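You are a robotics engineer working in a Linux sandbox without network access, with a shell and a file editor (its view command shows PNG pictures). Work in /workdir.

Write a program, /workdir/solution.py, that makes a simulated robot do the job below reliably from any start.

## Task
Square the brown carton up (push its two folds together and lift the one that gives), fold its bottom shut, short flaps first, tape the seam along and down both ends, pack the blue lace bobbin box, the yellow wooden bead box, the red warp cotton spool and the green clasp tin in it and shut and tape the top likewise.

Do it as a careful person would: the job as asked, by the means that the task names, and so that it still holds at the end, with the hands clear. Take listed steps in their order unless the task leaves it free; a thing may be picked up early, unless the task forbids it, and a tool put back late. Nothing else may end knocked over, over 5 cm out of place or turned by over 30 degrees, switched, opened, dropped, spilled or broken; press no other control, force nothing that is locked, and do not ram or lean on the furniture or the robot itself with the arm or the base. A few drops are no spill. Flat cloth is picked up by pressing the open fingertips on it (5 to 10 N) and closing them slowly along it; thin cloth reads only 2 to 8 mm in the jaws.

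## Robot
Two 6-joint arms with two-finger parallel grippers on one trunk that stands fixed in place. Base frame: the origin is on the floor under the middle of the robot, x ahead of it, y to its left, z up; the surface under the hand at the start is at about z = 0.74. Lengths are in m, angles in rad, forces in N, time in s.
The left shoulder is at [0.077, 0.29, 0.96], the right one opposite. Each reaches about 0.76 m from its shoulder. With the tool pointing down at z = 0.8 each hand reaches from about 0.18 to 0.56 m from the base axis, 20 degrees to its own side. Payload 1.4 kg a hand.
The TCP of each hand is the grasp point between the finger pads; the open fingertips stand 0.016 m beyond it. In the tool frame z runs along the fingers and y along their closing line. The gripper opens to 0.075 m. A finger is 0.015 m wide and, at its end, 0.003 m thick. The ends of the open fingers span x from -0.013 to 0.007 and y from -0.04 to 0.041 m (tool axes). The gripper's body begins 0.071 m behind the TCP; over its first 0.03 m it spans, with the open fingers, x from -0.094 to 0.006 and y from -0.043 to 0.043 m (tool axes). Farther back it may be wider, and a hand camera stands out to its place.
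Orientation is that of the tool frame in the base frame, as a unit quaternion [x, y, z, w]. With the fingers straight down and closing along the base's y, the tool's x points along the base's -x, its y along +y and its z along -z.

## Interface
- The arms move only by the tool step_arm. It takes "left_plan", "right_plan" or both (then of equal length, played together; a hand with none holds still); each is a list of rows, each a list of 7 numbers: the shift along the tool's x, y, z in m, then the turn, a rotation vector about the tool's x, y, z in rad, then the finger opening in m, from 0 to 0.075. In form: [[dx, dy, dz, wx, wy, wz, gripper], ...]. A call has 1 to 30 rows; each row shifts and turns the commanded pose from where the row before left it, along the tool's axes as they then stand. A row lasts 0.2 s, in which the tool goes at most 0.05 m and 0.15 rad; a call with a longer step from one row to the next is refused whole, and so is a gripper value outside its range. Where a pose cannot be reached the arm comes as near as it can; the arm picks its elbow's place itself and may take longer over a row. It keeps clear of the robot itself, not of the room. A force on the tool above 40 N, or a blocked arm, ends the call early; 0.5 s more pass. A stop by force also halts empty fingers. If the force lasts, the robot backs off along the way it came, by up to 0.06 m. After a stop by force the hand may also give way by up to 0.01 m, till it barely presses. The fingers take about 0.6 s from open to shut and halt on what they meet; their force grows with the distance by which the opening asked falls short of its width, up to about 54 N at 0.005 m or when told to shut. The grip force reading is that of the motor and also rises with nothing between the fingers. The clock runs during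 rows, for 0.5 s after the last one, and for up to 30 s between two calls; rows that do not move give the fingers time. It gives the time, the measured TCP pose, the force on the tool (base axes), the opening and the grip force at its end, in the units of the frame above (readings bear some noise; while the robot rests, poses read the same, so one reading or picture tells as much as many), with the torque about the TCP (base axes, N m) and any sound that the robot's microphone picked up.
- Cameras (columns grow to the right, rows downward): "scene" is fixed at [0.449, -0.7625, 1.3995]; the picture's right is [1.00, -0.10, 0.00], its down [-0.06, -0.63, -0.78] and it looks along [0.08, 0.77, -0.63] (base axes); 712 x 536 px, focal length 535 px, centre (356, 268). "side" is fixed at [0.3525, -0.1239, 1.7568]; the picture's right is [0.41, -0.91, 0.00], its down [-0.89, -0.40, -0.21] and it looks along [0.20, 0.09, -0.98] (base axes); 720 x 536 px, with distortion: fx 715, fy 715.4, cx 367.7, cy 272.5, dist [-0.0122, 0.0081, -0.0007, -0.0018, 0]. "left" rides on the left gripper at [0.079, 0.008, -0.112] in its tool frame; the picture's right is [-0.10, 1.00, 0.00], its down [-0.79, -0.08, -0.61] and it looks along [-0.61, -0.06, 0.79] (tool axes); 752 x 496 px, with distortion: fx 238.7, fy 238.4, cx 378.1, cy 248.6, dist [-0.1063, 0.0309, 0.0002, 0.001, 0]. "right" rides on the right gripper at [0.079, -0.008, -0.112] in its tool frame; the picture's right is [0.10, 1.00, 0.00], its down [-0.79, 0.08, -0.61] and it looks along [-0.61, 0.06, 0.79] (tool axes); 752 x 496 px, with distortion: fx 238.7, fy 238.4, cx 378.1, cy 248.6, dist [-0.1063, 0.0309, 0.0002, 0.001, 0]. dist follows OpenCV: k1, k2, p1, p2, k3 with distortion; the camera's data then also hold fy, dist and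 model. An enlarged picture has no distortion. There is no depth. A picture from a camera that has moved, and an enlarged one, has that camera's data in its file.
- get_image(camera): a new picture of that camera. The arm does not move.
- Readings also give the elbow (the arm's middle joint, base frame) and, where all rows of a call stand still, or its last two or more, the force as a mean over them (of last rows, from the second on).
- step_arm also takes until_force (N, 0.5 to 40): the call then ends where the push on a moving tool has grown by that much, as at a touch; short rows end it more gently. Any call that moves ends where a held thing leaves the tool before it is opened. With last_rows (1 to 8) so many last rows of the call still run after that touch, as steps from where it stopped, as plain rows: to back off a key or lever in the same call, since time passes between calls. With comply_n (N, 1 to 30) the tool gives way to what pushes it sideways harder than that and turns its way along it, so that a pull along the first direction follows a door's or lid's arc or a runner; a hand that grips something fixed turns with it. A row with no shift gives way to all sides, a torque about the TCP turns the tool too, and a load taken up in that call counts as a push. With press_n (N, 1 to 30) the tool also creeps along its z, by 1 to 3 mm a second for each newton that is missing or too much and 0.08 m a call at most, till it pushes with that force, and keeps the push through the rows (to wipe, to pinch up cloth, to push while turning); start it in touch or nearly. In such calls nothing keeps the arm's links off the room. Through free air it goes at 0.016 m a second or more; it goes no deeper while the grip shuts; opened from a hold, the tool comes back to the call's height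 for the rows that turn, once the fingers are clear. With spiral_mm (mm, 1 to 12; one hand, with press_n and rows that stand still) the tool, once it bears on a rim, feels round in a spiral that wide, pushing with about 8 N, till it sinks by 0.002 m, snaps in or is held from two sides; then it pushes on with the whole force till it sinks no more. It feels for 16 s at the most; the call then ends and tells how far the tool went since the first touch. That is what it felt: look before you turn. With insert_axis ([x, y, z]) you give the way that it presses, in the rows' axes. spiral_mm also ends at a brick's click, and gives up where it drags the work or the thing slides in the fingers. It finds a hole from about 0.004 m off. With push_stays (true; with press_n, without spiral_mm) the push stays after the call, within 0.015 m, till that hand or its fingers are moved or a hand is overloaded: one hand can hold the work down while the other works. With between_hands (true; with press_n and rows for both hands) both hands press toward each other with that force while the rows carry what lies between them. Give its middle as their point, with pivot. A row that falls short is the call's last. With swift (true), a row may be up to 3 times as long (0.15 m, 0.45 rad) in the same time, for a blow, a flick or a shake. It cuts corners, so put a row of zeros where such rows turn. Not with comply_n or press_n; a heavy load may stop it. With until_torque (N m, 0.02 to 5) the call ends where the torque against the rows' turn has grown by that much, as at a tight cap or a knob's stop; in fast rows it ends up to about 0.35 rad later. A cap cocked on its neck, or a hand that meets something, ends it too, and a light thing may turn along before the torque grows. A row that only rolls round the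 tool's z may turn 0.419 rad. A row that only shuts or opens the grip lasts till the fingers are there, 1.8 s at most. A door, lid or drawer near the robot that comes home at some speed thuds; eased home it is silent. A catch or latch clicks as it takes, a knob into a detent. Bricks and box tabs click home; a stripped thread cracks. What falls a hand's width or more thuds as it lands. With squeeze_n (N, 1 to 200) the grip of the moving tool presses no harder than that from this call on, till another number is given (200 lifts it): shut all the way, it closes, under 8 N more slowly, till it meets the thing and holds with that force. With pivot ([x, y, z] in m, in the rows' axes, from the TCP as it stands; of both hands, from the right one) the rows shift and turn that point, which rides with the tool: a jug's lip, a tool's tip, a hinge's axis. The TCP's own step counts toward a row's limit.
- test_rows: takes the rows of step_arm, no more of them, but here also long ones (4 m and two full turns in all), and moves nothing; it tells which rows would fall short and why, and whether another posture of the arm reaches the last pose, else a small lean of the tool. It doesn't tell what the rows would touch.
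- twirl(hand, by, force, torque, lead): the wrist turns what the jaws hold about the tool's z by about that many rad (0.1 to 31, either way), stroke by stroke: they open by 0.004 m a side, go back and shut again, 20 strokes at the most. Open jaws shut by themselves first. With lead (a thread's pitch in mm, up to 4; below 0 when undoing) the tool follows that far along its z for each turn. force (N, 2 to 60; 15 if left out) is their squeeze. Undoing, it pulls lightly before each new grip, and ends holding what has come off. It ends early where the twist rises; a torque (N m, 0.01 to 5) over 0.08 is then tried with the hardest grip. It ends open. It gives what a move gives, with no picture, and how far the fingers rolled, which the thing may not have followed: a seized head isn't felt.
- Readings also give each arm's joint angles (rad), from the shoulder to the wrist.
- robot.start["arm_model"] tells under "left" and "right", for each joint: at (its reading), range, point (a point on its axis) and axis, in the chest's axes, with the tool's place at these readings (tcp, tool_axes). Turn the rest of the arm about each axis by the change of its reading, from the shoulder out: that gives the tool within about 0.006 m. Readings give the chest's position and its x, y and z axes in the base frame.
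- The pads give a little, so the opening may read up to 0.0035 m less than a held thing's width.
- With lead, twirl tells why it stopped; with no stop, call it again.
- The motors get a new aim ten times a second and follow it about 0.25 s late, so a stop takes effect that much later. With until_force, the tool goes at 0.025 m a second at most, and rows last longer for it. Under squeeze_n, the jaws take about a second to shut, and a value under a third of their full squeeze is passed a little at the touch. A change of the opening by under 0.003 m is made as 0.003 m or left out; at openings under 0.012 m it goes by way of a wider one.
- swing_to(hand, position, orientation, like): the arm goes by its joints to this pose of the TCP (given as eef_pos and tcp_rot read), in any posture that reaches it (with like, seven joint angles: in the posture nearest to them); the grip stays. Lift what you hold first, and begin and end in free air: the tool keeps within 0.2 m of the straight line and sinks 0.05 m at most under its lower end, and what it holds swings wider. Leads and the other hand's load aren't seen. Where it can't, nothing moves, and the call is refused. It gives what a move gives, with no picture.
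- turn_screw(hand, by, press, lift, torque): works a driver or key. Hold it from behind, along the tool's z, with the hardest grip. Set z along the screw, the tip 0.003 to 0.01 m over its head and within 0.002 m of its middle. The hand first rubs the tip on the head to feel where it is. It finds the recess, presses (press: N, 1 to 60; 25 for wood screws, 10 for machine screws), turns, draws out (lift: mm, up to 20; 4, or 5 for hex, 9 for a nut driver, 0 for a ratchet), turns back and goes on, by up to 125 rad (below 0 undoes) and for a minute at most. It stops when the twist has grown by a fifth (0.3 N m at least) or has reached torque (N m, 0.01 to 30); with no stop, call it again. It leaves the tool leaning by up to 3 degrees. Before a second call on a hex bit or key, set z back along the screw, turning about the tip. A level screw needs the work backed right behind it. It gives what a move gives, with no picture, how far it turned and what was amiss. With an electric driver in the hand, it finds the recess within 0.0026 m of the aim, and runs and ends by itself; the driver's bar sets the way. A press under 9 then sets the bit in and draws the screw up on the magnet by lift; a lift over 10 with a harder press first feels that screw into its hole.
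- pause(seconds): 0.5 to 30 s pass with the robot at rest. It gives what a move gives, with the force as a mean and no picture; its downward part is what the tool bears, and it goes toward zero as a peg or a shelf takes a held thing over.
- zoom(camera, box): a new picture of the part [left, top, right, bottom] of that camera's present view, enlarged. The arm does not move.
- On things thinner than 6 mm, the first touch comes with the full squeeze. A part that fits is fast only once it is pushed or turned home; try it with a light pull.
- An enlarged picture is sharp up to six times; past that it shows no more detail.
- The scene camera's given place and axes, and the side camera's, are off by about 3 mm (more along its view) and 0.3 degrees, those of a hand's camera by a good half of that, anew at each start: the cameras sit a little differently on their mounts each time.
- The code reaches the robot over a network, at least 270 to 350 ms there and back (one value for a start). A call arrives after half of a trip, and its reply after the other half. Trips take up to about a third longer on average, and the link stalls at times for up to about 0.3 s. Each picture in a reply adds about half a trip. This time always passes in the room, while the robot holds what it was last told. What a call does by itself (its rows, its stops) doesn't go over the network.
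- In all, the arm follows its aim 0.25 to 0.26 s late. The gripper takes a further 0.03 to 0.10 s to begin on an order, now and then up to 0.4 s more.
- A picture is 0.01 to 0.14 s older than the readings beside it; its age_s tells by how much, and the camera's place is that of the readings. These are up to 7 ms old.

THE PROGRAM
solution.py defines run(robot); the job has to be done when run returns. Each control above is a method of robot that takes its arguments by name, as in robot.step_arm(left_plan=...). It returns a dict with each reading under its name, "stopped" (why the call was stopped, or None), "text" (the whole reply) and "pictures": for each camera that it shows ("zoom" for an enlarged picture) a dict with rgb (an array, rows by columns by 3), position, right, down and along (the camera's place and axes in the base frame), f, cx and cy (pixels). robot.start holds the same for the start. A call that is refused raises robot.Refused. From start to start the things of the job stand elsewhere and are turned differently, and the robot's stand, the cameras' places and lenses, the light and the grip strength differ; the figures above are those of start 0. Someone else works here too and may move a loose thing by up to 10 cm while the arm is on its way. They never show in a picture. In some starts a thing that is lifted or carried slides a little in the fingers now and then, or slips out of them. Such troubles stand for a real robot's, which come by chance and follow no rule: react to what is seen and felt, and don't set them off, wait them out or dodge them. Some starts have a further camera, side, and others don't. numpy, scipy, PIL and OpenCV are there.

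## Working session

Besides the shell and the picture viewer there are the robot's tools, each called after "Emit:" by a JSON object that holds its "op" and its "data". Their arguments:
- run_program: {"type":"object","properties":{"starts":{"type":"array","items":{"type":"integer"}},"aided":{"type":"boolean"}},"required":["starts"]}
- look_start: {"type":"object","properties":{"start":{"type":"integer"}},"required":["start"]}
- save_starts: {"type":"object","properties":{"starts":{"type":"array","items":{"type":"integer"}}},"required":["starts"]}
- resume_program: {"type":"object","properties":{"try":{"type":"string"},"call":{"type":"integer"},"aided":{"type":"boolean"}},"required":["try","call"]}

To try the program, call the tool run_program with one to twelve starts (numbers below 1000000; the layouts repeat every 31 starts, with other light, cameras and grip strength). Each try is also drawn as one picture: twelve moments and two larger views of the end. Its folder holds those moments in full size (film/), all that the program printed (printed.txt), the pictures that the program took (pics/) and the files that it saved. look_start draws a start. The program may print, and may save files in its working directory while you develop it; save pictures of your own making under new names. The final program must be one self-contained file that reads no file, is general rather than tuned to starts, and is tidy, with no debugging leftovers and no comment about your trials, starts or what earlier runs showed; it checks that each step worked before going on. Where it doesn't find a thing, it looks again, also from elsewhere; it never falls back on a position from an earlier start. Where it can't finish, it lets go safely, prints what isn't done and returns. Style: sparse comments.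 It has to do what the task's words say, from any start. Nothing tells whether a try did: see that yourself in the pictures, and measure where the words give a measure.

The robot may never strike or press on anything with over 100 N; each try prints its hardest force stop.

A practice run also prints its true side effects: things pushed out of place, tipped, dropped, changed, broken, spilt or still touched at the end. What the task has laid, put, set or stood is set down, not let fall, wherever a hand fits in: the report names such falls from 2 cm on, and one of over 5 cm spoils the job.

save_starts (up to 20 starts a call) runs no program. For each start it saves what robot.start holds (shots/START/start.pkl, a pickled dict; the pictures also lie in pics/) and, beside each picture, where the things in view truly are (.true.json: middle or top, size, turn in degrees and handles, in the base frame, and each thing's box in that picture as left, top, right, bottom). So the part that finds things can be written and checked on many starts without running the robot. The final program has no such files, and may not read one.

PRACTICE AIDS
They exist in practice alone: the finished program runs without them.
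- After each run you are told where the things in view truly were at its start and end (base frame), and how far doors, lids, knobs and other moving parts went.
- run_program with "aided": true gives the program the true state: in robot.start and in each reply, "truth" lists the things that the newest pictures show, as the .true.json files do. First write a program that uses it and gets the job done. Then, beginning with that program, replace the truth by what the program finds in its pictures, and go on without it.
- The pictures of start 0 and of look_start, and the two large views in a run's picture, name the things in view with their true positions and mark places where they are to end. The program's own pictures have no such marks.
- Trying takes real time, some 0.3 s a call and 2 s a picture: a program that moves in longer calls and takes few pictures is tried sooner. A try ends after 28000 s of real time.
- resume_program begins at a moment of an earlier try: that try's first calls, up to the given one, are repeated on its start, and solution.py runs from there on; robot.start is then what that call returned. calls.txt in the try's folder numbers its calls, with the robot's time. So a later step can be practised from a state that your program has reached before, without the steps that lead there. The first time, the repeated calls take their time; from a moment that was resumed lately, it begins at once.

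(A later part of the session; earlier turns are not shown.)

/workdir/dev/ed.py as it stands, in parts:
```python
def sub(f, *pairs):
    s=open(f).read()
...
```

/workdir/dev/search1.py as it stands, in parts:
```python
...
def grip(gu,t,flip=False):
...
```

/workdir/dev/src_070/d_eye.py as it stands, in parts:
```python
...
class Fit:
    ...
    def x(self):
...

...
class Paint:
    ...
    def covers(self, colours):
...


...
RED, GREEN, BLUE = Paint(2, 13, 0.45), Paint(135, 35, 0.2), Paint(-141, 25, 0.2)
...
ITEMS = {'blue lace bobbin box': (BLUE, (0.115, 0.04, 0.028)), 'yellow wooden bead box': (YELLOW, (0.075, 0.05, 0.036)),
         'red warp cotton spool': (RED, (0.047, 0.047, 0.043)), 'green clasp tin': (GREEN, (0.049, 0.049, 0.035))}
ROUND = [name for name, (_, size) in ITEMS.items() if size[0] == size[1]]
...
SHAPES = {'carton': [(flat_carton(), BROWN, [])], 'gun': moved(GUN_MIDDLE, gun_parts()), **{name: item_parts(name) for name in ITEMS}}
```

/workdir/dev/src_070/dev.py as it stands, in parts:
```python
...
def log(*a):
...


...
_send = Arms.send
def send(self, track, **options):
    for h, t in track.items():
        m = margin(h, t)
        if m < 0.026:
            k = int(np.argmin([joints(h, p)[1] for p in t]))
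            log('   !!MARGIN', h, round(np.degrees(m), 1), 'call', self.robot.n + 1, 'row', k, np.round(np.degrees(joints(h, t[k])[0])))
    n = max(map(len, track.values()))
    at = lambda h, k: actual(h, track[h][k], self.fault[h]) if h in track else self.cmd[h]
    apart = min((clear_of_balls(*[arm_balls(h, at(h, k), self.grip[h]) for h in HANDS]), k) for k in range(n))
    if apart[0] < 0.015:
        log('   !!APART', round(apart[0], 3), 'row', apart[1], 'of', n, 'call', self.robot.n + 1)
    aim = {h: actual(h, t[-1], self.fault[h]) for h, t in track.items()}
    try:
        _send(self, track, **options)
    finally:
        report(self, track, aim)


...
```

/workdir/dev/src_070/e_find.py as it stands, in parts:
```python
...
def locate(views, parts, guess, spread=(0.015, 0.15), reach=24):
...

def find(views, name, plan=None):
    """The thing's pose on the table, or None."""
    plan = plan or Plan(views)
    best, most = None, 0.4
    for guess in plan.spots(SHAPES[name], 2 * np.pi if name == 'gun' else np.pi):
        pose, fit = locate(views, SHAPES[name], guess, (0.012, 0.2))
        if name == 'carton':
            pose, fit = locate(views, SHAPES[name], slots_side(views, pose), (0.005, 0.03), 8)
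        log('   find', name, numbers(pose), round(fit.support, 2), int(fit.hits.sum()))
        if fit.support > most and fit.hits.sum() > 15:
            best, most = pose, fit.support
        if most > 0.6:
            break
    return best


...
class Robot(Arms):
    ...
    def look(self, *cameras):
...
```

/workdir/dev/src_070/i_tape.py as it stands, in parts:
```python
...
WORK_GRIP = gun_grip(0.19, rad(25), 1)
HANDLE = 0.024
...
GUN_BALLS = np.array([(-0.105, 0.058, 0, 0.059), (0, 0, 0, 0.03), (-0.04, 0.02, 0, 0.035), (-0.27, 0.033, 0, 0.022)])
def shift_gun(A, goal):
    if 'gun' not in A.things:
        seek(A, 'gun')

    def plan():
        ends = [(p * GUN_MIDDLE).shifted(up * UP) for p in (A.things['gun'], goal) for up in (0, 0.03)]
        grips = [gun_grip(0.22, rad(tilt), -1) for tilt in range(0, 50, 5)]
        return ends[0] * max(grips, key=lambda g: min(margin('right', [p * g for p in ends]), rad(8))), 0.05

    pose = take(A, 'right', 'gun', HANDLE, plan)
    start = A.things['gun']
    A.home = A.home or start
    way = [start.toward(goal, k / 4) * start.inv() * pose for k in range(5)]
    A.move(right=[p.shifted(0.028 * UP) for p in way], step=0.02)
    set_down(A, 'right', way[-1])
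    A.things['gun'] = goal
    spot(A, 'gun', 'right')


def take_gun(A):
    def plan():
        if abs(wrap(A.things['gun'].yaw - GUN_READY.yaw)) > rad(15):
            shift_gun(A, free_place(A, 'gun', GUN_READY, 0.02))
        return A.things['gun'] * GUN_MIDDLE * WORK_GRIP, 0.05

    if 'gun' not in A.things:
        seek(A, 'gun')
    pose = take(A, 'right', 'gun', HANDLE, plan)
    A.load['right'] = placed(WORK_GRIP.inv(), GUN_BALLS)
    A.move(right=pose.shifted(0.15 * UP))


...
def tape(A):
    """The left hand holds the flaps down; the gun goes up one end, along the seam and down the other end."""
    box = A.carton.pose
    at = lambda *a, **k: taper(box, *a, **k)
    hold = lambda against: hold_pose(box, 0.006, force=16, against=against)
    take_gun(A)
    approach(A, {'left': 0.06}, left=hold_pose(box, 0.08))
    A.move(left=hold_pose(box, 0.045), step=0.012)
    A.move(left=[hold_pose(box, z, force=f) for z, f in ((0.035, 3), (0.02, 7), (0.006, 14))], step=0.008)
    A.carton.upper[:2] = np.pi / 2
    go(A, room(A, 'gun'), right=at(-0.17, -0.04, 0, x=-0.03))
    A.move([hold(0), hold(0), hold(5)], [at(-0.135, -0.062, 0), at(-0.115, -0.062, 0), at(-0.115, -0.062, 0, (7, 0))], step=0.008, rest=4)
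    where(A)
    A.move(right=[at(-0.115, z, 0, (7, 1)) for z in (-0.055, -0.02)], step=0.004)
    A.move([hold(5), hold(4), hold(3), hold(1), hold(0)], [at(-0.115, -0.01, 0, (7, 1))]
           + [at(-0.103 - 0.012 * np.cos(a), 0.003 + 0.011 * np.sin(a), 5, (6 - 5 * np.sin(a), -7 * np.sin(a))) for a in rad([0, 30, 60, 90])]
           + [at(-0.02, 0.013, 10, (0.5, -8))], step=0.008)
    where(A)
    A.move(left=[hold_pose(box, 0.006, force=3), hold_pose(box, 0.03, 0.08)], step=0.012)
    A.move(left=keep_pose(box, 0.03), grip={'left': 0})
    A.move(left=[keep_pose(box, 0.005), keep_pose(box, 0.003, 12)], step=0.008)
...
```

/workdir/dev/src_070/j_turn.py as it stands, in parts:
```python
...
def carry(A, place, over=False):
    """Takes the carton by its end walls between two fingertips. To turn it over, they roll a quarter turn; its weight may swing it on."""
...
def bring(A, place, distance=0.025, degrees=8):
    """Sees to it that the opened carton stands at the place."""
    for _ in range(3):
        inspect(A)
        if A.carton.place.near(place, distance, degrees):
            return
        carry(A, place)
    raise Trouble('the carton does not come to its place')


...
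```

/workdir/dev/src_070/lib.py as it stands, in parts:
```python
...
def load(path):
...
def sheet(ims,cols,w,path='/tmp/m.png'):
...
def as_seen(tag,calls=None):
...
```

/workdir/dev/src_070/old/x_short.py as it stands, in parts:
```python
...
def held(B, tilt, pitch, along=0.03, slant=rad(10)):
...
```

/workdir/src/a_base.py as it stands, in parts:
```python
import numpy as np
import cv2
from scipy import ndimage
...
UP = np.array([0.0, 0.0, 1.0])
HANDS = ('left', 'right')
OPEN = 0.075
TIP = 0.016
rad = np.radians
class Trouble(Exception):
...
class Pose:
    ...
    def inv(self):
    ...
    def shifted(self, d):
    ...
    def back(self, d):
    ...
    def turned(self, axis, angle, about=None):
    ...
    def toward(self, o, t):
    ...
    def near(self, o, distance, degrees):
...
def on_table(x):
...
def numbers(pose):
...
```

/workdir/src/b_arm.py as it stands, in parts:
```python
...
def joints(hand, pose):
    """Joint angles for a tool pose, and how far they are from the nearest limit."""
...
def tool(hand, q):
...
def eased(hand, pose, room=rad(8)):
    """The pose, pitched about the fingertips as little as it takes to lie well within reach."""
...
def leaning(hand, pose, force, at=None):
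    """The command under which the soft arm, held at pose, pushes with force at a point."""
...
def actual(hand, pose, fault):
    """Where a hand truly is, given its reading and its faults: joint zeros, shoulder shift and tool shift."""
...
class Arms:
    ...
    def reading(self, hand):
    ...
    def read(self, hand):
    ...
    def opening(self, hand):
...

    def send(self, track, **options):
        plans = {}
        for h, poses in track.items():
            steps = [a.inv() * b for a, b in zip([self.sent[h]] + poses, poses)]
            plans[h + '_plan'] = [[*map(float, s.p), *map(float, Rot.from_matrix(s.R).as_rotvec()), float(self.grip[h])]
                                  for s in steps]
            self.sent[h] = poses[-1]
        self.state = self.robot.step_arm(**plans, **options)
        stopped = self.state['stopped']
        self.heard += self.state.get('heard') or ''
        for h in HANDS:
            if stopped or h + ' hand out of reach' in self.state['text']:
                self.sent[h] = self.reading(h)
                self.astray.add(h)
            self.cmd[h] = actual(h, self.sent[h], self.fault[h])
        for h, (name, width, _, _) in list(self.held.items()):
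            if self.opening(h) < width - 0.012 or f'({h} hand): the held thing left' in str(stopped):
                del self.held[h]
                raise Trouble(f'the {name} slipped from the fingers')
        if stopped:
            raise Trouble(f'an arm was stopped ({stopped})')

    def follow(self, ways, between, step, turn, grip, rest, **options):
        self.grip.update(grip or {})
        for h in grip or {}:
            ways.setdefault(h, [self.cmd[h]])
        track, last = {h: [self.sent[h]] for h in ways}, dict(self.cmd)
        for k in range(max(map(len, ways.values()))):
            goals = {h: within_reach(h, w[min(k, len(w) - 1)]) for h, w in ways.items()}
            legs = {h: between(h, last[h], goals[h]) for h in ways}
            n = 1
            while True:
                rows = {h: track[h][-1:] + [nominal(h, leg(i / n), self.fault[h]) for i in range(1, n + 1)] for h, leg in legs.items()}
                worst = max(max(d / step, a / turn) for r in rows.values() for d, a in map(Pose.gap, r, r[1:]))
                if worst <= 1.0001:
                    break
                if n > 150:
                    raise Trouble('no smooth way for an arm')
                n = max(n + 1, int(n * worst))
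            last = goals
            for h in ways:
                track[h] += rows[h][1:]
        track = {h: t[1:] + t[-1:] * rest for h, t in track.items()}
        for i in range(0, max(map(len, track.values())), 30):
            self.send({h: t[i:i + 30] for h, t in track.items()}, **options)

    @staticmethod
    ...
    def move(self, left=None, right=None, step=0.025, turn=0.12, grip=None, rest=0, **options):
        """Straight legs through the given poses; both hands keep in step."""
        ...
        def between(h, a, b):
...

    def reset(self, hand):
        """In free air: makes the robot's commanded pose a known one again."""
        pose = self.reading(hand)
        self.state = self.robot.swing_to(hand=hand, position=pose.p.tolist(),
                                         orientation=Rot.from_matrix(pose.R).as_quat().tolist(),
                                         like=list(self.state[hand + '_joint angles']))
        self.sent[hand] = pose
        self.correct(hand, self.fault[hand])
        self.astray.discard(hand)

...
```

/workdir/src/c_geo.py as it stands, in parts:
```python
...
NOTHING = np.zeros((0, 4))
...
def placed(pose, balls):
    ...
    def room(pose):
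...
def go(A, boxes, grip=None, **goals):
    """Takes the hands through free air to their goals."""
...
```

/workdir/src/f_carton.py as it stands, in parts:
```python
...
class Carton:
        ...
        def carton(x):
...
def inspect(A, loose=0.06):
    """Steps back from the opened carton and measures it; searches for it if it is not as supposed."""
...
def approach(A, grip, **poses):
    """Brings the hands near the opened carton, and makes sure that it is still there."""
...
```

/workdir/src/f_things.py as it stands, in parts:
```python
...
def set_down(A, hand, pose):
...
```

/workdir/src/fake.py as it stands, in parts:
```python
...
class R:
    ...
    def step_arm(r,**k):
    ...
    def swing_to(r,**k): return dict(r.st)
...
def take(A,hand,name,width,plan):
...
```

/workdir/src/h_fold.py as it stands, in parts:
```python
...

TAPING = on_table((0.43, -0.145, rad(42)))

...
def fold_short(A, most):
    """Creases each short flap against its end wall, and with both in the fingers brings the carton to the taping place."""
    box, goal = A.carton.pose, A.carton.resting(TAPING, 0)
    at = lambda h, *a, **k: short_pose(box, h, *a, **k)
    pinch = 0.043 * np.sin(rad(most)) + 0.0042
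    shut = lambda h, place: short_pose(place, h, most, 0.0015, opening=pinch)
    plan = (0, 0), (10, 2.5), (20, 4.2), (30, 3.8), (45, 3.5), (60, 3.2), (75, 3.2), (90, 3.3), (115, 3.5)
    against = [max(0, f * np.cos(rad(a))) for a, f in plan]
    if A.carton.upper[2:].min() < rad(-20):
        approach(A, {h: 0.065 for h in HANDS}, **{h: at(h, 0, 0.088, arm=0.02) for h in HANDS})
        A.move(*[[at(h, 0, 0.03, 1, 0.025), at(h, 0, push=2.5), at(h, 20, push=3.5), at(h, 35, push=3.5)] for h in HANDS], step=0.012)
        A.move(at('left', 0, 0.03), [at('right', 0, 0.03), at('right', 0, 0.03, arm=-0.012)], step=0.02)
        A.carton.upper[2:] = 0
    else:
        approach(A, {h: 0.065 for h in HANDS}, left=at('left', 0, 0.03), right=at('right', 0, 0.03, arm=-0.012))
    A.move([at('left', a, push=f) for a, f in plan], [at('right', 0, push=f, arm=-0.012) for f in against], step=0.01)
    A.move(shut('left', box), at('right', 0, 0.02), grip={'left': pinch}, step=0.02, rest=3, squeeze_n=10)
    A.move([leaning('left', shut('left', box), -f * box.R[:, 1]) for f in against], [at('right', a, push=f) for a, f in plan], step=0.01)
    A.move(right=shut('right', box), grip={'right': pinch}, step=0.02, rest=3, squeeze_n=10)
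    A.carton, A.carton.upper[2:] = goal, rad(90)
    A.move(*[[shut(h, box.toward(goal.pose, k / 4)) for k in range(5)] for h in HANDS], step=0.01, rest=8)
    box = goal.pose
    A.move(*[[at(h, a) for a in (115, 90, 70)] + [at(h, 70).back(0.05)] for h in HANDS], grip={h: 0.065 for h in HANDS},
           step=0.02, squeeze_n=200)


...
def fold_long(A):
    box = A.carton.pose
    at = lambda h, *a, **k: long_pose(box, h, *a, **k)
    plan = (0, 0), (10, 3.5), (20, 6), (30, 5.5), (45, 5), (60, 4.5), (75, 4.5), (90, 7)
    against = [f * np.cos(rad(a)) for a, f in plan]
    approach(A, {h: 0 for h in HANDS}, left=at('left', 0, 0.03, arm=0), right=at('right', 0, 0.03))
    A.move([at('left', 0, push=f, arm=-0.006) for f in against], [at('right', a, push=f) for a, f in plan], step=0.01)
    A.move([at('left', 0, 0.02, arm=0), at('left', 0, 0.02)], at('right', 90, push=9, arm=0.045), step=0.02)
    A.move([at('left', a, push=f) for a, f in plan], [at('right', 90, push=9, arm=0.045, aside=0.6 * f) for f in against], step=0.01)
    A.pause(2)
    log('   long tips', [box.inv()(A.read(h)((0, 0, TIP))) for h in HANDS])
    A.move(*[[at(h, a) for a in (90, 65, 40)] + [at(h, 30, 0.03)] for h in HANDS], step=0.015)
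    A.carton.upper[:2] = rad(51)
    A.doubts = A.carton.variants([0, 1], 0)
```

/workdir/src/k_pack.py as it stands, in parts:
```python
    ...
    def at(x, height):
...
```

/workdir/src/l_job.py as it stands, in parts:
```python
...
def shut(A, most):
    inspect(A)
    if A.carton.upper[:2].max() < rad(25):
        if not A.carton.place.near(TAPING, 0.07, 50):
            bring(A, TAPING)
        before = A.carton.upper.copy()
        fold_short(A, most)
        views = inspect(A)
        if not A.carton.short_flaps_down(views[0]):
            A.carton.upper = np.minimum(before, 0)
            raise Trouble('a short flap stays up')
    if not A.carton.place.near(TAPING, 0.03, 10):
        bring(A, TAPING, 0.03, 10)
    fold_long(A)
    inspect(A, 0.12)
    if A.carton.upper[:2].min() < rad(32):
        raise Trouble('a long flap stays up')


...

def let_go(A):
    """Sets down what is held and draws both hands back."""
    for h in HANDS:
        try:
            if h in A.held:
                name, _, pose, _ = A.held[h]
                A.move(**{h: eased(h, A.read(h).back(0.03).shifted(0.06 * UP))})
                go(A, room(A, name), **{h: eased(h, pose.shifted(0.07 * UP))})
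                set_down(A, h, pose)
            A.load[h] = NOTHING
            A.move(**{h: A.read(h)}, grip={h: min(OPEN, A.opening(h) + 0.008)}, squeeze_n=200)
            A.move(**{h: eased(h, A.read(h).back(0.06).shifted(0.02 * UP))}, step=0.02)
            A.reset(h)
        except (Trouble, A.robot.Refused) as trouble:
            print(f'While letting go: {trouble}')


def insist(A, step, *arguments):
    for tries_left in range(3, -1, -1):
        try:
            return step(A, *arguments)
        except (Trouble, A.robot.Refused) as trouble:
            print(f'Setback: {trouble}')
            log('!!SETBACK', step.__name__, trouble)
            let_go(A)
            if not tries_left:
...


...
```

View /tmp/m.png

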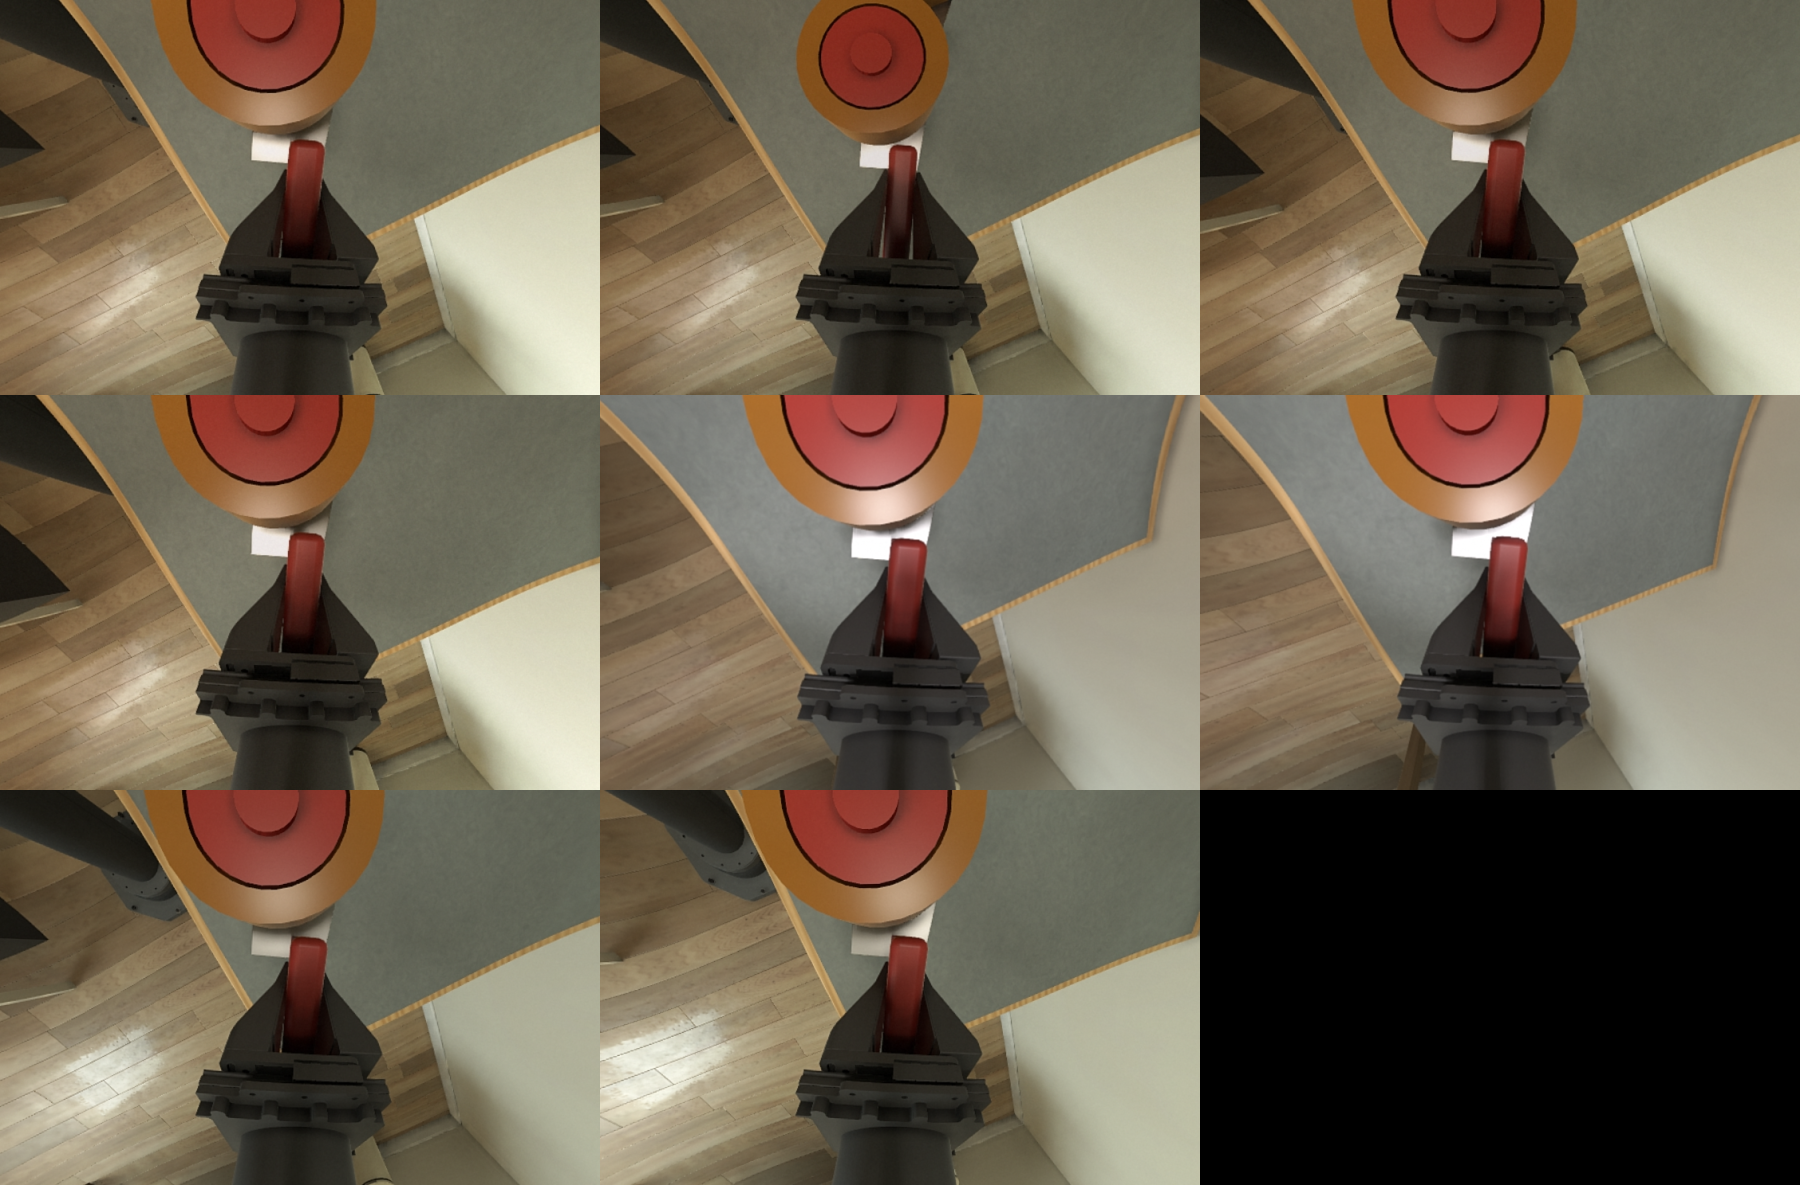

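```bash
cd /workdir; grep -E '^#(579|58[4-7]) ' runs/071_start5/log.txt | cut -c1-120; echo; grep -B7 -A2 'SETBACK' runs/071_start14/log.txt | cut -c1-170; grep -A14 SETBACK runs/071_start14/log.txt | grep TRUE; echo;  grep -B7 'SETBACK' runs/071_start4/log.txt | cut -c1-170;  grep -A14 SETBACK runs/071_start4/log.txt | grep TRUE; echo; awk '/STEP 9 /,/STEP 10 /' runs/071_start13/log.txt | grep -E 'spot|plan|SETB| l .*o[3-6]' | cut -c1-150 | head -34
```

```text
#579 t1017 l [383 20 834] e[0 -1 2|-0 0 -0] F[0 -1 2] o0.0 
#579 t1017 r [533 -244 826] e[-0 6 2|0 -0 0] F[-5 1 2] o0.0 
#584 t1022 l [405 -15 835] e[-14 20 -13|5 4 1] F[-2 6 2] o0.0 
#584 t1022 r [511 -214 823] e[16 -15 -7|-5 -4 -1] F[5 -9 1] o0.0 
#585 t1025 l [357 -56 842] e[-13 22 -15|5 4 -0] F[-4 6 -1] o0.0 
#585 t1025 r [491 -239 829] e[13 -14 -8|-4 -4 0] F[-1 -3 -1] o0.0 
#586 t1026 l [356 -56 835] e[-15 22 -12|6 4 -0] F[-5 7 9] o0.0 
#586 t1026 r [491 -238 823] e[14 -13 -5|-4 -5 0] F[4 -4 2] o0.0 
#587 t1028 l [327 -25 830] e[-0 2 -1|0 0 -0] F[3 -2 -1] o0.0 
#587 t1028 r [519 -266 825] e[-1 2 1|0 -0 -0] F[-5 2 0] o0.0 

   carton [ 0.4306 -0.127   0.423 ] [24.  0. -3. -2.  0. -0. -3. -1.  1. -0. -1.] 0.68
#144 t241 l [404 -30 896] e[6 -7 7|-2 -2 0] F[0 0 4] o65.1 
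#144 t241 r [501 -252 900] e[2 -2 -0|-1 -1 -0] F[4 -0 0] o64.9 
#145 t243 l [404 -35 883] e[4 -2 4|-1 -1 0] F[-1 3 1] o40.1 
#145 t243 r [506 -266 955] e[-0 -1 0|-0 -0 -0] F[-3 2 -1] o65.1 
#146 t245 l [399 -31 880] e[-1 3 1|1 0 0] F[-0 2 1] o19.9 ['stopped in row 7 (left hand): the held thing left the tool; the commanded pose is now the measured one']
#146 t245 r [502 -239 955] e[19 -21 63|2 -2 1] F[1 -2 0] o64.9 
!!SETBACK shut an arm was stopped (stopped in row 7 (left hand): the held thing left the tool; the commanded pose is now the measured one)
#147 t251 l [400 -31 880] e[0 -0 0|-0 -0 0] F[-0 0 0] o28.1 
#148 t253 l [365 -25 947] e[-1 1 -3|0 0 -0] F[1 -0 -1] o27.7 
   TRUE  [ 0.3885 -0.108   0.86  ] 18 bb=1 bt=1 bw=93 fb=1 ft=1 lb=97 lt=0 lw=87 rb=4 rt=-0 rw=87

#147 t246 l [410 -33 884] e[4 -5 5|-1 -1 0] F[2 -2 4] o39.0 
#147 t246 r [514 -262 957] e[1 -1 1|-1 -0 -0] F[-4 1 -1] o65.0 
#148 t250 l [407 -27 880] e[1 1 1|0 -1 0] F[1 -2 3] o20.3 
#148 t250 r [492 -209 897] e[3 5 5|2 -1 -0] F[3 2 3] o65.0 
#149 t252 r [486 -203 882] e[0 5 4|2 -0 0] F[-5 1 1] o42.6 
#150 t254 l [383 -52 880] e[12 14 2|-0 -1 -6] F[-0 -0 -0] o20.3 ['stopped in row 7 (right hand): the held thing left the tool; the commanded pose is now the measured one'
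#150 t254 r [500 -211 880] e[-2 1 1|-0 -0 -7] F[-0 0 0] o19.8 
!!SETBACK shut an arm was stopped (stopped in row 7 (right hand): the held thing left the tool; the commanded pose is now the measured one)
   TRUE  [ 0.4305 -0.202   0.86  ] 54 bb=-3 bt=0 bw=93 fb=1 ft=0 lb=95 lt=1 lw=87 rb=93 rt=0 rw=87

   plan left blue lace bobbin box [ 54. -11. -10.   1.] [0.0544 0.0081] 3.71
   plan right blue lace bobbin box [ 57. -23.  12.  -5.] [0.0631 0.0081] 308.47
   plan left blue lace bobbin box [ 54. -11. -10.   1.] [0.0544 0.0081] 3.71
#256 t464 l [678 206 809] e[1 -1 3|-0 0 -1] F[-8 2 3] o54.0 
   spot blue lace bobbin box [0.7392 0.2375 0.7585] [0.7418 0.2386 0.7609] 0.53 38 ([0.739, 0.235, 0.754], -136.0, 0)
#258 t465 l [712 222 788] e[3 -1 6|-0 -1 -0] F[-10 1 2] o54.0 
#259 t467 l [746 221 785] e[13 -14 27|-3 -3 -2] F[-6 1 20] o54.0 
!!SETBACK pack the fingers missed the blue lace bobbin box
   plan left blue lace bobbin box [ 54. -14. -12.   1.] [0.0544 0.008 ] 3.75
   plan right blue lace bobbin box [ 57. -23.  14.  -0.] [0.0574 0.0081] 318.04
   plan left blue lace bobbin box [ 54. -14. -12.   1.] [0.0544 0.008 ] 3.75
#273 t501 l [677 211 807] e[-1 -1 2|0 0 -0] F[-3 1 2] o54.6 
   spot blue lace bobbin box [0.7418 0.2386 0.7609] [0.7551 0.234  0.7842] 0.5 36 ([0.753, 0.23, 0.754], -135.0, 0)
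   plan left blue lace bobbin box [ 54.  -8. -27.   6.] [0.0695 0.0083] 5.84
#275 t506 l [688 217 808] e[-0 -2 3|0 -0 0] F[-6 2 2] o69.6 
   spot blue lace bobbin box [0.7551 0.234  0.7842] [0.7578 0.2338 0.7923] 0.56 45 ([0.753, 0.23, 0.754], -135.0, 0)
#277 t508 l [723 225 785] e[1 -0 3|-0 -0 -0] F[-8 2 3] o69.6 
#278 t510 l [764 221 793] e[15 -11 34|-4 -5 -1] F[-2 0 23] o69.6 
!!SETBACK pack the fingers missed the blue lace bobbin box
   plan left blue lace bobbin box [ 54. -11. -28.  -1.] [0.068  0.0081] 6.55
   plan right blue lace bobbin box [ 58. -23.   8.   6.] [0.0671 0.008 ] 358.42
   plan left blue lace bobbin box [ 54. -11. -28.  -1.] [0.068  0.0081] 6.55
#292 t544 l [687 221 806] e[-3 -2 -0|0 0 -1] F[-6 2 2] o68.0 
   spot blue lace bobbin box [0.7578 0.2338 0.7923] [0.7583 0.2322 0.7905] 0.42 33 ([0.753, 0.23, 0.754], -135.0, 0)
#294 t546 l [722 224 786] e[-0 -2 3|-0 -0 0] F[-8 1 2] o68.0 
#295 t548 l [752 230 763] e[2 -2 3|-0 -1 0] F[-8 1 2] o68.0 
#296 t550 l [754 230 764] e[4 -2 4|-0 -1 0] F[-2 0 2] o44.8 
#297 t552 l [685 236 764] e[4 -1 2|0 -1 0] F[6 0 -0] o43.0 
#298 t555 l [684 236 764] e[3 -1 2|0 -1 0] F[-0 0 -0] o67.8 
#299 t556 l [618 227 802] e[-2 -0 -4|0 1 -0] F[3 -0 -3] o67.8 
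   spot blue lace bobbin box [0.6886 0.239  0.7905] [0.6924 0.2452 0.5636] 0.28 20 ([0.691, 0.235, 0.754], -160.0, 0)
#301 t559 l [545 253 989] e[1 -0 -2|-0 0 0] F[0 -1 -2] o67.8 
   spots [(array([0.68, 0.24]), np.float64(0.32))]
   plan left blue lace bobbin box [40. -2. -7.  1.] [0.0612 0.0099] 0.62
```

```bash
cd /workdir; cat > /tmp/t.py <<'EOF'
import glob,re
for f in sorted(glob.glob('/workdir/runs/07[01]_*/log.txt')):
    L=open(f).read().split('\n'); step=None; last=None; pend=None; out=[]
    for l in L:
        if 'STEP' in l: step=l.split()[2]
        if l.startswith('   TRUE'):
            m=re.match(r'\s+TRUE\s+\[\s*(\S+)\s+(\S+)\s+(\S+)\s*\] (\S+)',l); cur=(float(m[1]),float(m[2]),(float(m[4])+90)%180-90)
            if pend: out.append(f'[{pend[0]}] {pend[1][0]*1e3:.0f},{pend[1][1]*1e3:.0f},{pend[1][2]:.0f}>{cur[0]*1e3:.0f},{cur[1]*1e3:.0f},{cur[2]:.0f}'); pend=None
            last=cur
        if 'stance left' in l: pend=(step,last)
    print(f.split('/')[3],' '.join(out))
EOF
python3 /tmp/t.py
```

```text
070_start0 [8] 424,-146,41>440,-106,1 [8] 440,-106,1>437,-98,-5 [9] 437,-98,-5>442,-188,6 [15] 464,-124,32>430,-142,43
070_start1 [8] 436,-149,44>443,-108,0 [8] 443,-108,0>446,-102,-4 [9] 446,-102,-4>442,-190,8
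070_start2 [8] 428,-150,42>442,-110,2 [8] 442,-110,2>468,-105,0 [8] 468,-105,0>442,-106,0 [9] 442,-106,0>440,-192,9 [15] 467,-126,36>430,-148,43
070_start3 [8] 422,-146,41>438,-108,0 [8] 438,-108,0>432,-100,-5 [9] 432,-100,-5>438,-188,9
070_start4 [8] 426,-150,44>443,-108,1 [8] 443,-108,1>469,-102,-1 [8] 469,-102,-1>442,-102,-1 [9] 442,-102,-1>436,-191,7
070_start5 [8] 444,-168,45>446,-104,0 [8] 446,-104,0>448,-100,-5 [9] 448,-100,-5>441,-190,8 [15] 396,-102,49>396,-102,49
070_start7 [8] 442,-150,45>447,-110,1 [8] 447,-110,1>472,-103,1 [8] 472,-103,1>435,-104,1 [9] 435,-104,1>444,-192,9
070_start8 [8] 440,-170,46>440,-106,-2 [8] 440,-106,-2>440,-102,-4 [9] 440,-102,-4>440,-192,7
071_start1 [7] 430,-150,46>442,-108,0 [7] 442,-108,0>442,-100,-4 [8] 442,-100,-4>443,-192,8 [13] 466,-126,35>436,-144,40
071_start10 
071_start11 [7] 431,-144,46>440,-106,1 [7] 440,-106,1>437,-99,-4 [8] 437,-99,-4>441,-188,9
071_start12 [7] 430,-152,46>439,-108,-1 [7] 439,-108,-1>438,-102,-3 [8] 438,-102,-3>440,-192,8
071_start13 [7] 428,-150,44>444,-108,-1 [7] 444,-108,-1>440,-101,-4 [8] 440,-101,-4>444,-190,9
071_start14 [7] 427,-146,45>444,-102,1 [7] 444,-102,1>444,-96,-4 [8] 444,-96,-4>444,-186,9
071_start15 [7] 434,-152,46>443,-108,-2 [7] 443,-108,-2>446,-103,-6 [8] 446,-103,-6>440,-192,8
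071_start3 [7] 420,-148,45>436,-106,0 [7] 436,-106,0>432,-102,-4 [8] 432,-102,-4>440,-188,9 [13] 458,-126,36>425,-144,44
071_start4 [7] 420,-156,44>442,-108,0 [7] 442,-108,0>441,-100,-3 [8] 441,-100,-3>442,-190,9
071_start5 [3] 482,-38,3>442,-100,-4 [7] 445,-146,49>442,-104,-3 [7] 442,-104,-3>446,-99,-7 [8] 446,-99,-7>436,-188,4 [13] 464,-115,32>435,-140,35
071_start6 [7] 437,-151,46>445,-110,-1 [7] 445,-110,-1>444,-102,-6 [8] 444,-102,-6>436,-191,5
071_start9 [7] 440,-151,47>446,-108,-1 [7] 446,-108,-1>444,-102,-6 [8] 444,-102,-6>445,-192,8 [14] 476,-68,6>438,-144,42
```

```bash
cd /workdir/src; rm -rf ../dev/src_071; cp -r . ../dev/src_071; cat > /tmp/e.py <<'EOF'
exec(open('/workdir/dev/ed.py').read())
between('b_arm.py', "    def send(self, track, **options):", "    def follow(", '''    def send(self, track, **options):
        plans = {}
        for h, poses in track.items():
            steps = [a.inv() * b for a, b in zip([self.sent[h]] + poses, poses)]
            plans[h + '_plan'] = [[*map(float, s.p), *map(float, Rot.from_matrix(s.R).as_rotvec()), float(self.grip[h])]
                                  for s in steps]
        self.state = self.robot.step_arm(**plans, **options)
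        self.sent.update({h: poses[-1] for h, poses in track.items()})
        stopped = self.state['stopped']
        self.heard += self.state.get('heard') or ''
        for h in HANDS:
            if stopped or h + ' hand out of reach' in self.state['text']:
                self.sent[h] = self.reading(h)
                self.astray.add(h)
            self.cmd[h] = actual(h, self.sent[h], self.fault[h])
        for h, (name, width, _, _) in list(self.held.items()):
            if self.opening(h) < width - 0.012 or f'({h} hand): the held thing left' in str(stopped):
                del self.held[h]
                raise Trouble(f'the {name} slipped from the fingers')
        if 'would meet the other arm' in self.state['text']:
            raise Trouble('the arms came too close')
        return stopped

    def play(self, track, loose=False, **options):
        """With a loose hold, as on a flap, the rows go on once after the thing has left the fingers."""
        while count := min(30, max(map(len, track.values()))):
            stopped = self.send({h: t[:count] for h, t in track.items()}, **options)
            if stopped:
                row = re.search(r'row (\\d+).*held thing left', stopped)
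                if not (loose and row):
                    raise Trouble(f'an arm was stopped ({stopped})')
                loose, count = False, int(row[1]) - 1
            track = {h: t[count:] for h, t in track.items()}
            if stopped or 'out of reach' in self.state['text']:
                track = {h: [self.sent[h].toward(p, k / 3) for p in t[:1] for k in (1, 2)] + t for h, t in track.items()}

''')
sub('b_arm.py', """        track = {h: t[1:] + t[-1:] * rest for h, t in track.items()}
        for i in range(0, max(map(len, track.values())), 30):
            self.send({h: t[i:i + 30] for h, t in track.items()}, **options)
""", """        self.play({h: t[1:] + t[-1:] * rest for h, t in track.items()}, **options)
""", '''    def reset(self, hand):
        """In free air: makes the robot's commanded pose a known one again."""
        pose = self.reading(hand)
        self.state = self.robot.swing_to(hand=hand, position=pose.p.tolist(),
                                         orientation=Rot.from_matrix(pose.R).as_quat().tolist(),
                                         like=list(self.state[hand + '_joint angles']))
''', '''    def reset(self, hand, pose=None):
        """In free air: makes the robot's commanded pose a known one again, where the hand is or at a reading."""
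        like = np.insert(joints(hand, pose)[0], 2, 0).tolist() if pose else list(self.state[hand + '_joint angles'])
        pose = pose or self.reading(hand)
        self.state = self.robot.swing_to(hand=hand, position=pose.p.tolist(), orientation=Rot.from_matrix(pose.R).as_quat().tolist(), like=like)
''')
sub('a_base.py', "import numpy as np\n", "import re\n\nimport numpy as np\n")
sub('dev.py', "        _send(self, track, **options)\n", "        return _send(self, track, **options)\n")
sub('e_find.py', """        pose, fit = locate(views, SHAPES[name], guess, (0.012, 0.2))
        if name == 'carton':""", """        turns = rad([0, 45, 90, 135] if name in ITEMS and name not in ROUND else [0])
        pose, fit = max((locate(views, SHAPES[name], guess.turned(UP, a), (0.012, 0.2)) for a in turns), key=lambda found: found[1].support)
        if name == 'carton':""")
sub('h_fold.py', "TAPING = on_table((0.43, -0.145, rad(42)))", "TAPING = on_table((0.425, -0.145, rad(46)))",
"step=0.02, rest=3, squeeze_n=10)\n    A.move([leaning", "step=0.02, rest=3, squeeze_n=10, loose=True)\n    A.move([leaning",
"""    A.move([leaning('left', shut('left', box), -f * box.R[:, 1]) for f in against], [at('right', a, push=f) for a, f in plan], step=0.01)
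    A.move(right=shut('right', box), grip={'right': pinch}, step=0.02, rest=3, squeeze_n=10)
""", """    A.move([leaning('left', shut('left', box), -f * box.R[:, 1]) for f in against], [at('right', a, push=f) for a, f in plan],
           step=0.01, loose=True)
    A.move(right=shut('right', box), grip={'right': pinch}, step=0.02, rest=3, squeeze_n=10, loose=True)
""", "for h in HANDS], step=0.01, rest=8)", "for h in HANDS], step=0.01, rest=8, loose=True)",
"""    approach(A, {h: 0 for h in HANDS}, left=at('left', 0, 0.03, arm=0), right=at('right', 0, 0.03))
    A.move([at('left', 0, push=f, arm=-0.006) for f in against], [at('right', a, push=f) for a, f in plan], step=0.01)
""", """    brace = lambda f: at('left', 0, push=f, arm=-0.006)
    approach(A, {h: 0 for h in HANDS}, left=at('left', 0, 0.03, arm=0), right=at('right', 0, 0.03))
    A.move([brace(f) for f in against[:2]], [at('right', a, push=f) for a, f in plan[:2]], step=0.01)
    # The flap can catch on the corner of a short one, and then needs a firmer push.
    for force in 6, 10, 14:
        A.move(brace(force), at('right', 25, push=force), step=0.01, rest=1)
        span = (A.read('left')((0, 0, TIP)) - A.read('right')((0, 0, TIP))) @ box.R[:, 0]
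        log('   span', force, round(span, 4))
        if span < 0.138:
            break
    A.move([brace(f) for f in against[3:]], [at('right', a, push=f) for a, f in plan[3:]], step=0.01)
""")
sub('j_turn.py', """    for _ in range(3):
        inspect(A)
        if A.carton.place.near(place, distance, degrees):
            return
        carry(A, place)
""", """    aim = numbers(place)
    for again in range(4):
        inspect(A)
        if A.carton.place.near(place, distance, degrees):
            return
        miss = numbers(A.carton.place) - numbers(place)
        aim -= bool(again) * np.clip(miss, (-0.01, -0.01, -0.08), (0.01, 0.01, 0.08))
        carry(A, on_table(aim))
""")
sub('l_job.py', """    if not A.carton.place.near(TAPING, 0.03, 10):
        bring(A, TAPING, 0.03, 10)
""", """    if not A.carton.place.near(TAPING, 0.03, 9):
        bring(A, TAPING, 0.03, 9)
""", """    bring(A, TAPING, 0.03, 10)
    tape(A)""", """    bring(A, TAPING, 0.025, 6.5)
    tape(A)""")
between('l_job.py', "def let_go(A):", "def insist(", '''def withdraw(A, hand):
    if hand in A.held:
        name, _, pose, _ = A.held[hand]
        A.move(**{hand: eased(hand, A.read(hand).back(0.03).shifted(0.06 * UP))})
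        go(A, room(A, name), **{hand: eased(hand, pose.shifted(0.08 * UP))})
        set_down(A, hand, pose)
    A.load[hand] = NOTHING
    A.move(**{hand: A.read(hand)}, grip={hand: min(OPEN, A.opening(hand) + 0.008)}, squeeze_n=200)
    A.move(**{hand: eased(hand, A.read(hand).back(0.06).shifted(0.02 * UP))}, step=0.02)
    A.reset(hand)


def let_go(A):
    """Sets down what is held and draws both hands back; an arm that finds no way is first swung to its side."""
    for h in HANDS:
        for again in False, True:
            try:
                if again:
                    A.reset(h, tool(h, rad([-10, 5, 85, 65, 90, 0])))
                withdraw(A, h)
                break
            except (Trouble, A.robot.Refused) as trouble:
                print(f'While letting go: {trouble}')


''')
sub('l_job.py', "for tries_left in range(3, -1, -1):", "for tries_left in range(5, -1, -1):")
sub('i_tape.py', """    pose = take(A, 'right', 'gun', HANDLE, plan)
    A.load['right'] = placed(WORK_GRIP.inv(), GUN_BALLS)
    A.move(right=pose.shifted(0.15 * UP))
""", """    pose = take(A, 'right', 'gun', HANDLE, plan)
    A.seat = red_in_view(A)
    A.load['right'] = placed(WORK_GRIP.inv(), GUN_BALLS)
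    A.move(right=pose.shifted(0.15 * UP))
    check_seat(A)
""", "def take_gun(A):", '''def red_in_view(A):
    view, = A.look('right')
    return RED.covers(cv2.blur(view.rgb, (5, 5)) / A.grey)


def check_seat(A):
    """The gun's hub and handle have to stay where the hand's camera saw them at the grip."""
    red = red_in_view(A) & ndimage.binary_dilation(A.seat, iterations=25)
    log('   seat', round((red & A.seat).sum() / ((red | A.seat).sum() + 1), 3))
    if (red & A.seat).sum() < 0.75 * (red | A.seat).sum():
        raise Trouble('the tape gun has slid in the fingers')


def take_gun(A):''', """    go(A, room(A, 'gun'), right=at(-0.17, -0.04, 0, x=-0.03))
""", """    go(A, room(A, 'gun'), right=at(-0.17, -0.04, 0, x=-0.03))
    check_seat(A)
""")
EOF
python3 /tmp/e.py; cat > /tmp/t.py <<'EOF'
exec(open('/workdir/src/lib.py').read())
for h in HANDS: p=tool(h, rad([-10, 5, 85, 65, 90, 0])); print(p.p, p.R[:,2], p.R[:,0])
M=[];ims=[]
for tag in '071_start9','071_start11','071_start12','071_start14','071_start3':
    for v in as_seen(tag):
        if v.name=='right' and 0.019<v.state['right_opening']<0.0235 and v.state['right_eef_pos'][2]>0.85 and v.state['left_opening']>0.05:
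            m=RED.covers(cv2.blur(v.rgb,(5,5))/v.grey); M.append((tag,v.n,m,v.grey)); ims.append(np.dstack([m*255]*3).astype(np.uint8))
for i,(t,n,m,g) in enumerate(M):
    ref=next(x[2] for x in M if x[0]==t); red=m&ndimage.binary_dilation(ref,iterations=25)
    print(t,n,m.sum(),round((red&ref).sum()/(red|ref).sum(),3),g)
sheet(ims,4,300)
EOF
python3 /tmp/t.py
```

```text
[0.4044 0.3607 1.0466] [ 0.4162  0.0734 -0.9063] [-0.8925 -0.1574 -0.4226]
[ 0.4044 -0.3607  1.0466] [ 0.4162 -0.0734 -0.9063] [-0.8925  0.1574 -0.4226]
071_start9 197 25184 1.0 [110. 115. 110.]
071_start9 528 16708 0.523 [109.5752 107.4912  92.7915]
071_start9 581 24778 0.975 [113.125  112.1836  95.6211]
071_start9 656 24123 0.949 [118.6562 116.125   99.0645]
071_start11 191 25337 1.0 [110. 115. 110.]
071_start11 522 25458 0.912 [110. 115. 110.]
071_start12 200 27321 1.0 [110. 115. 110.]
071_start12 531 27552 0.969 [110. 115. 110.]
071_start14 203 25378 1.0 [110. 115. 110.]
071_start14 533 24995 0.965 [110. 115. 110.]
071_start3 169 24204 1.0 [119.7744 121.3916 109.7783]
071_start3 553 24224 0.97 [119.1484 120.8027 109.3164]
```

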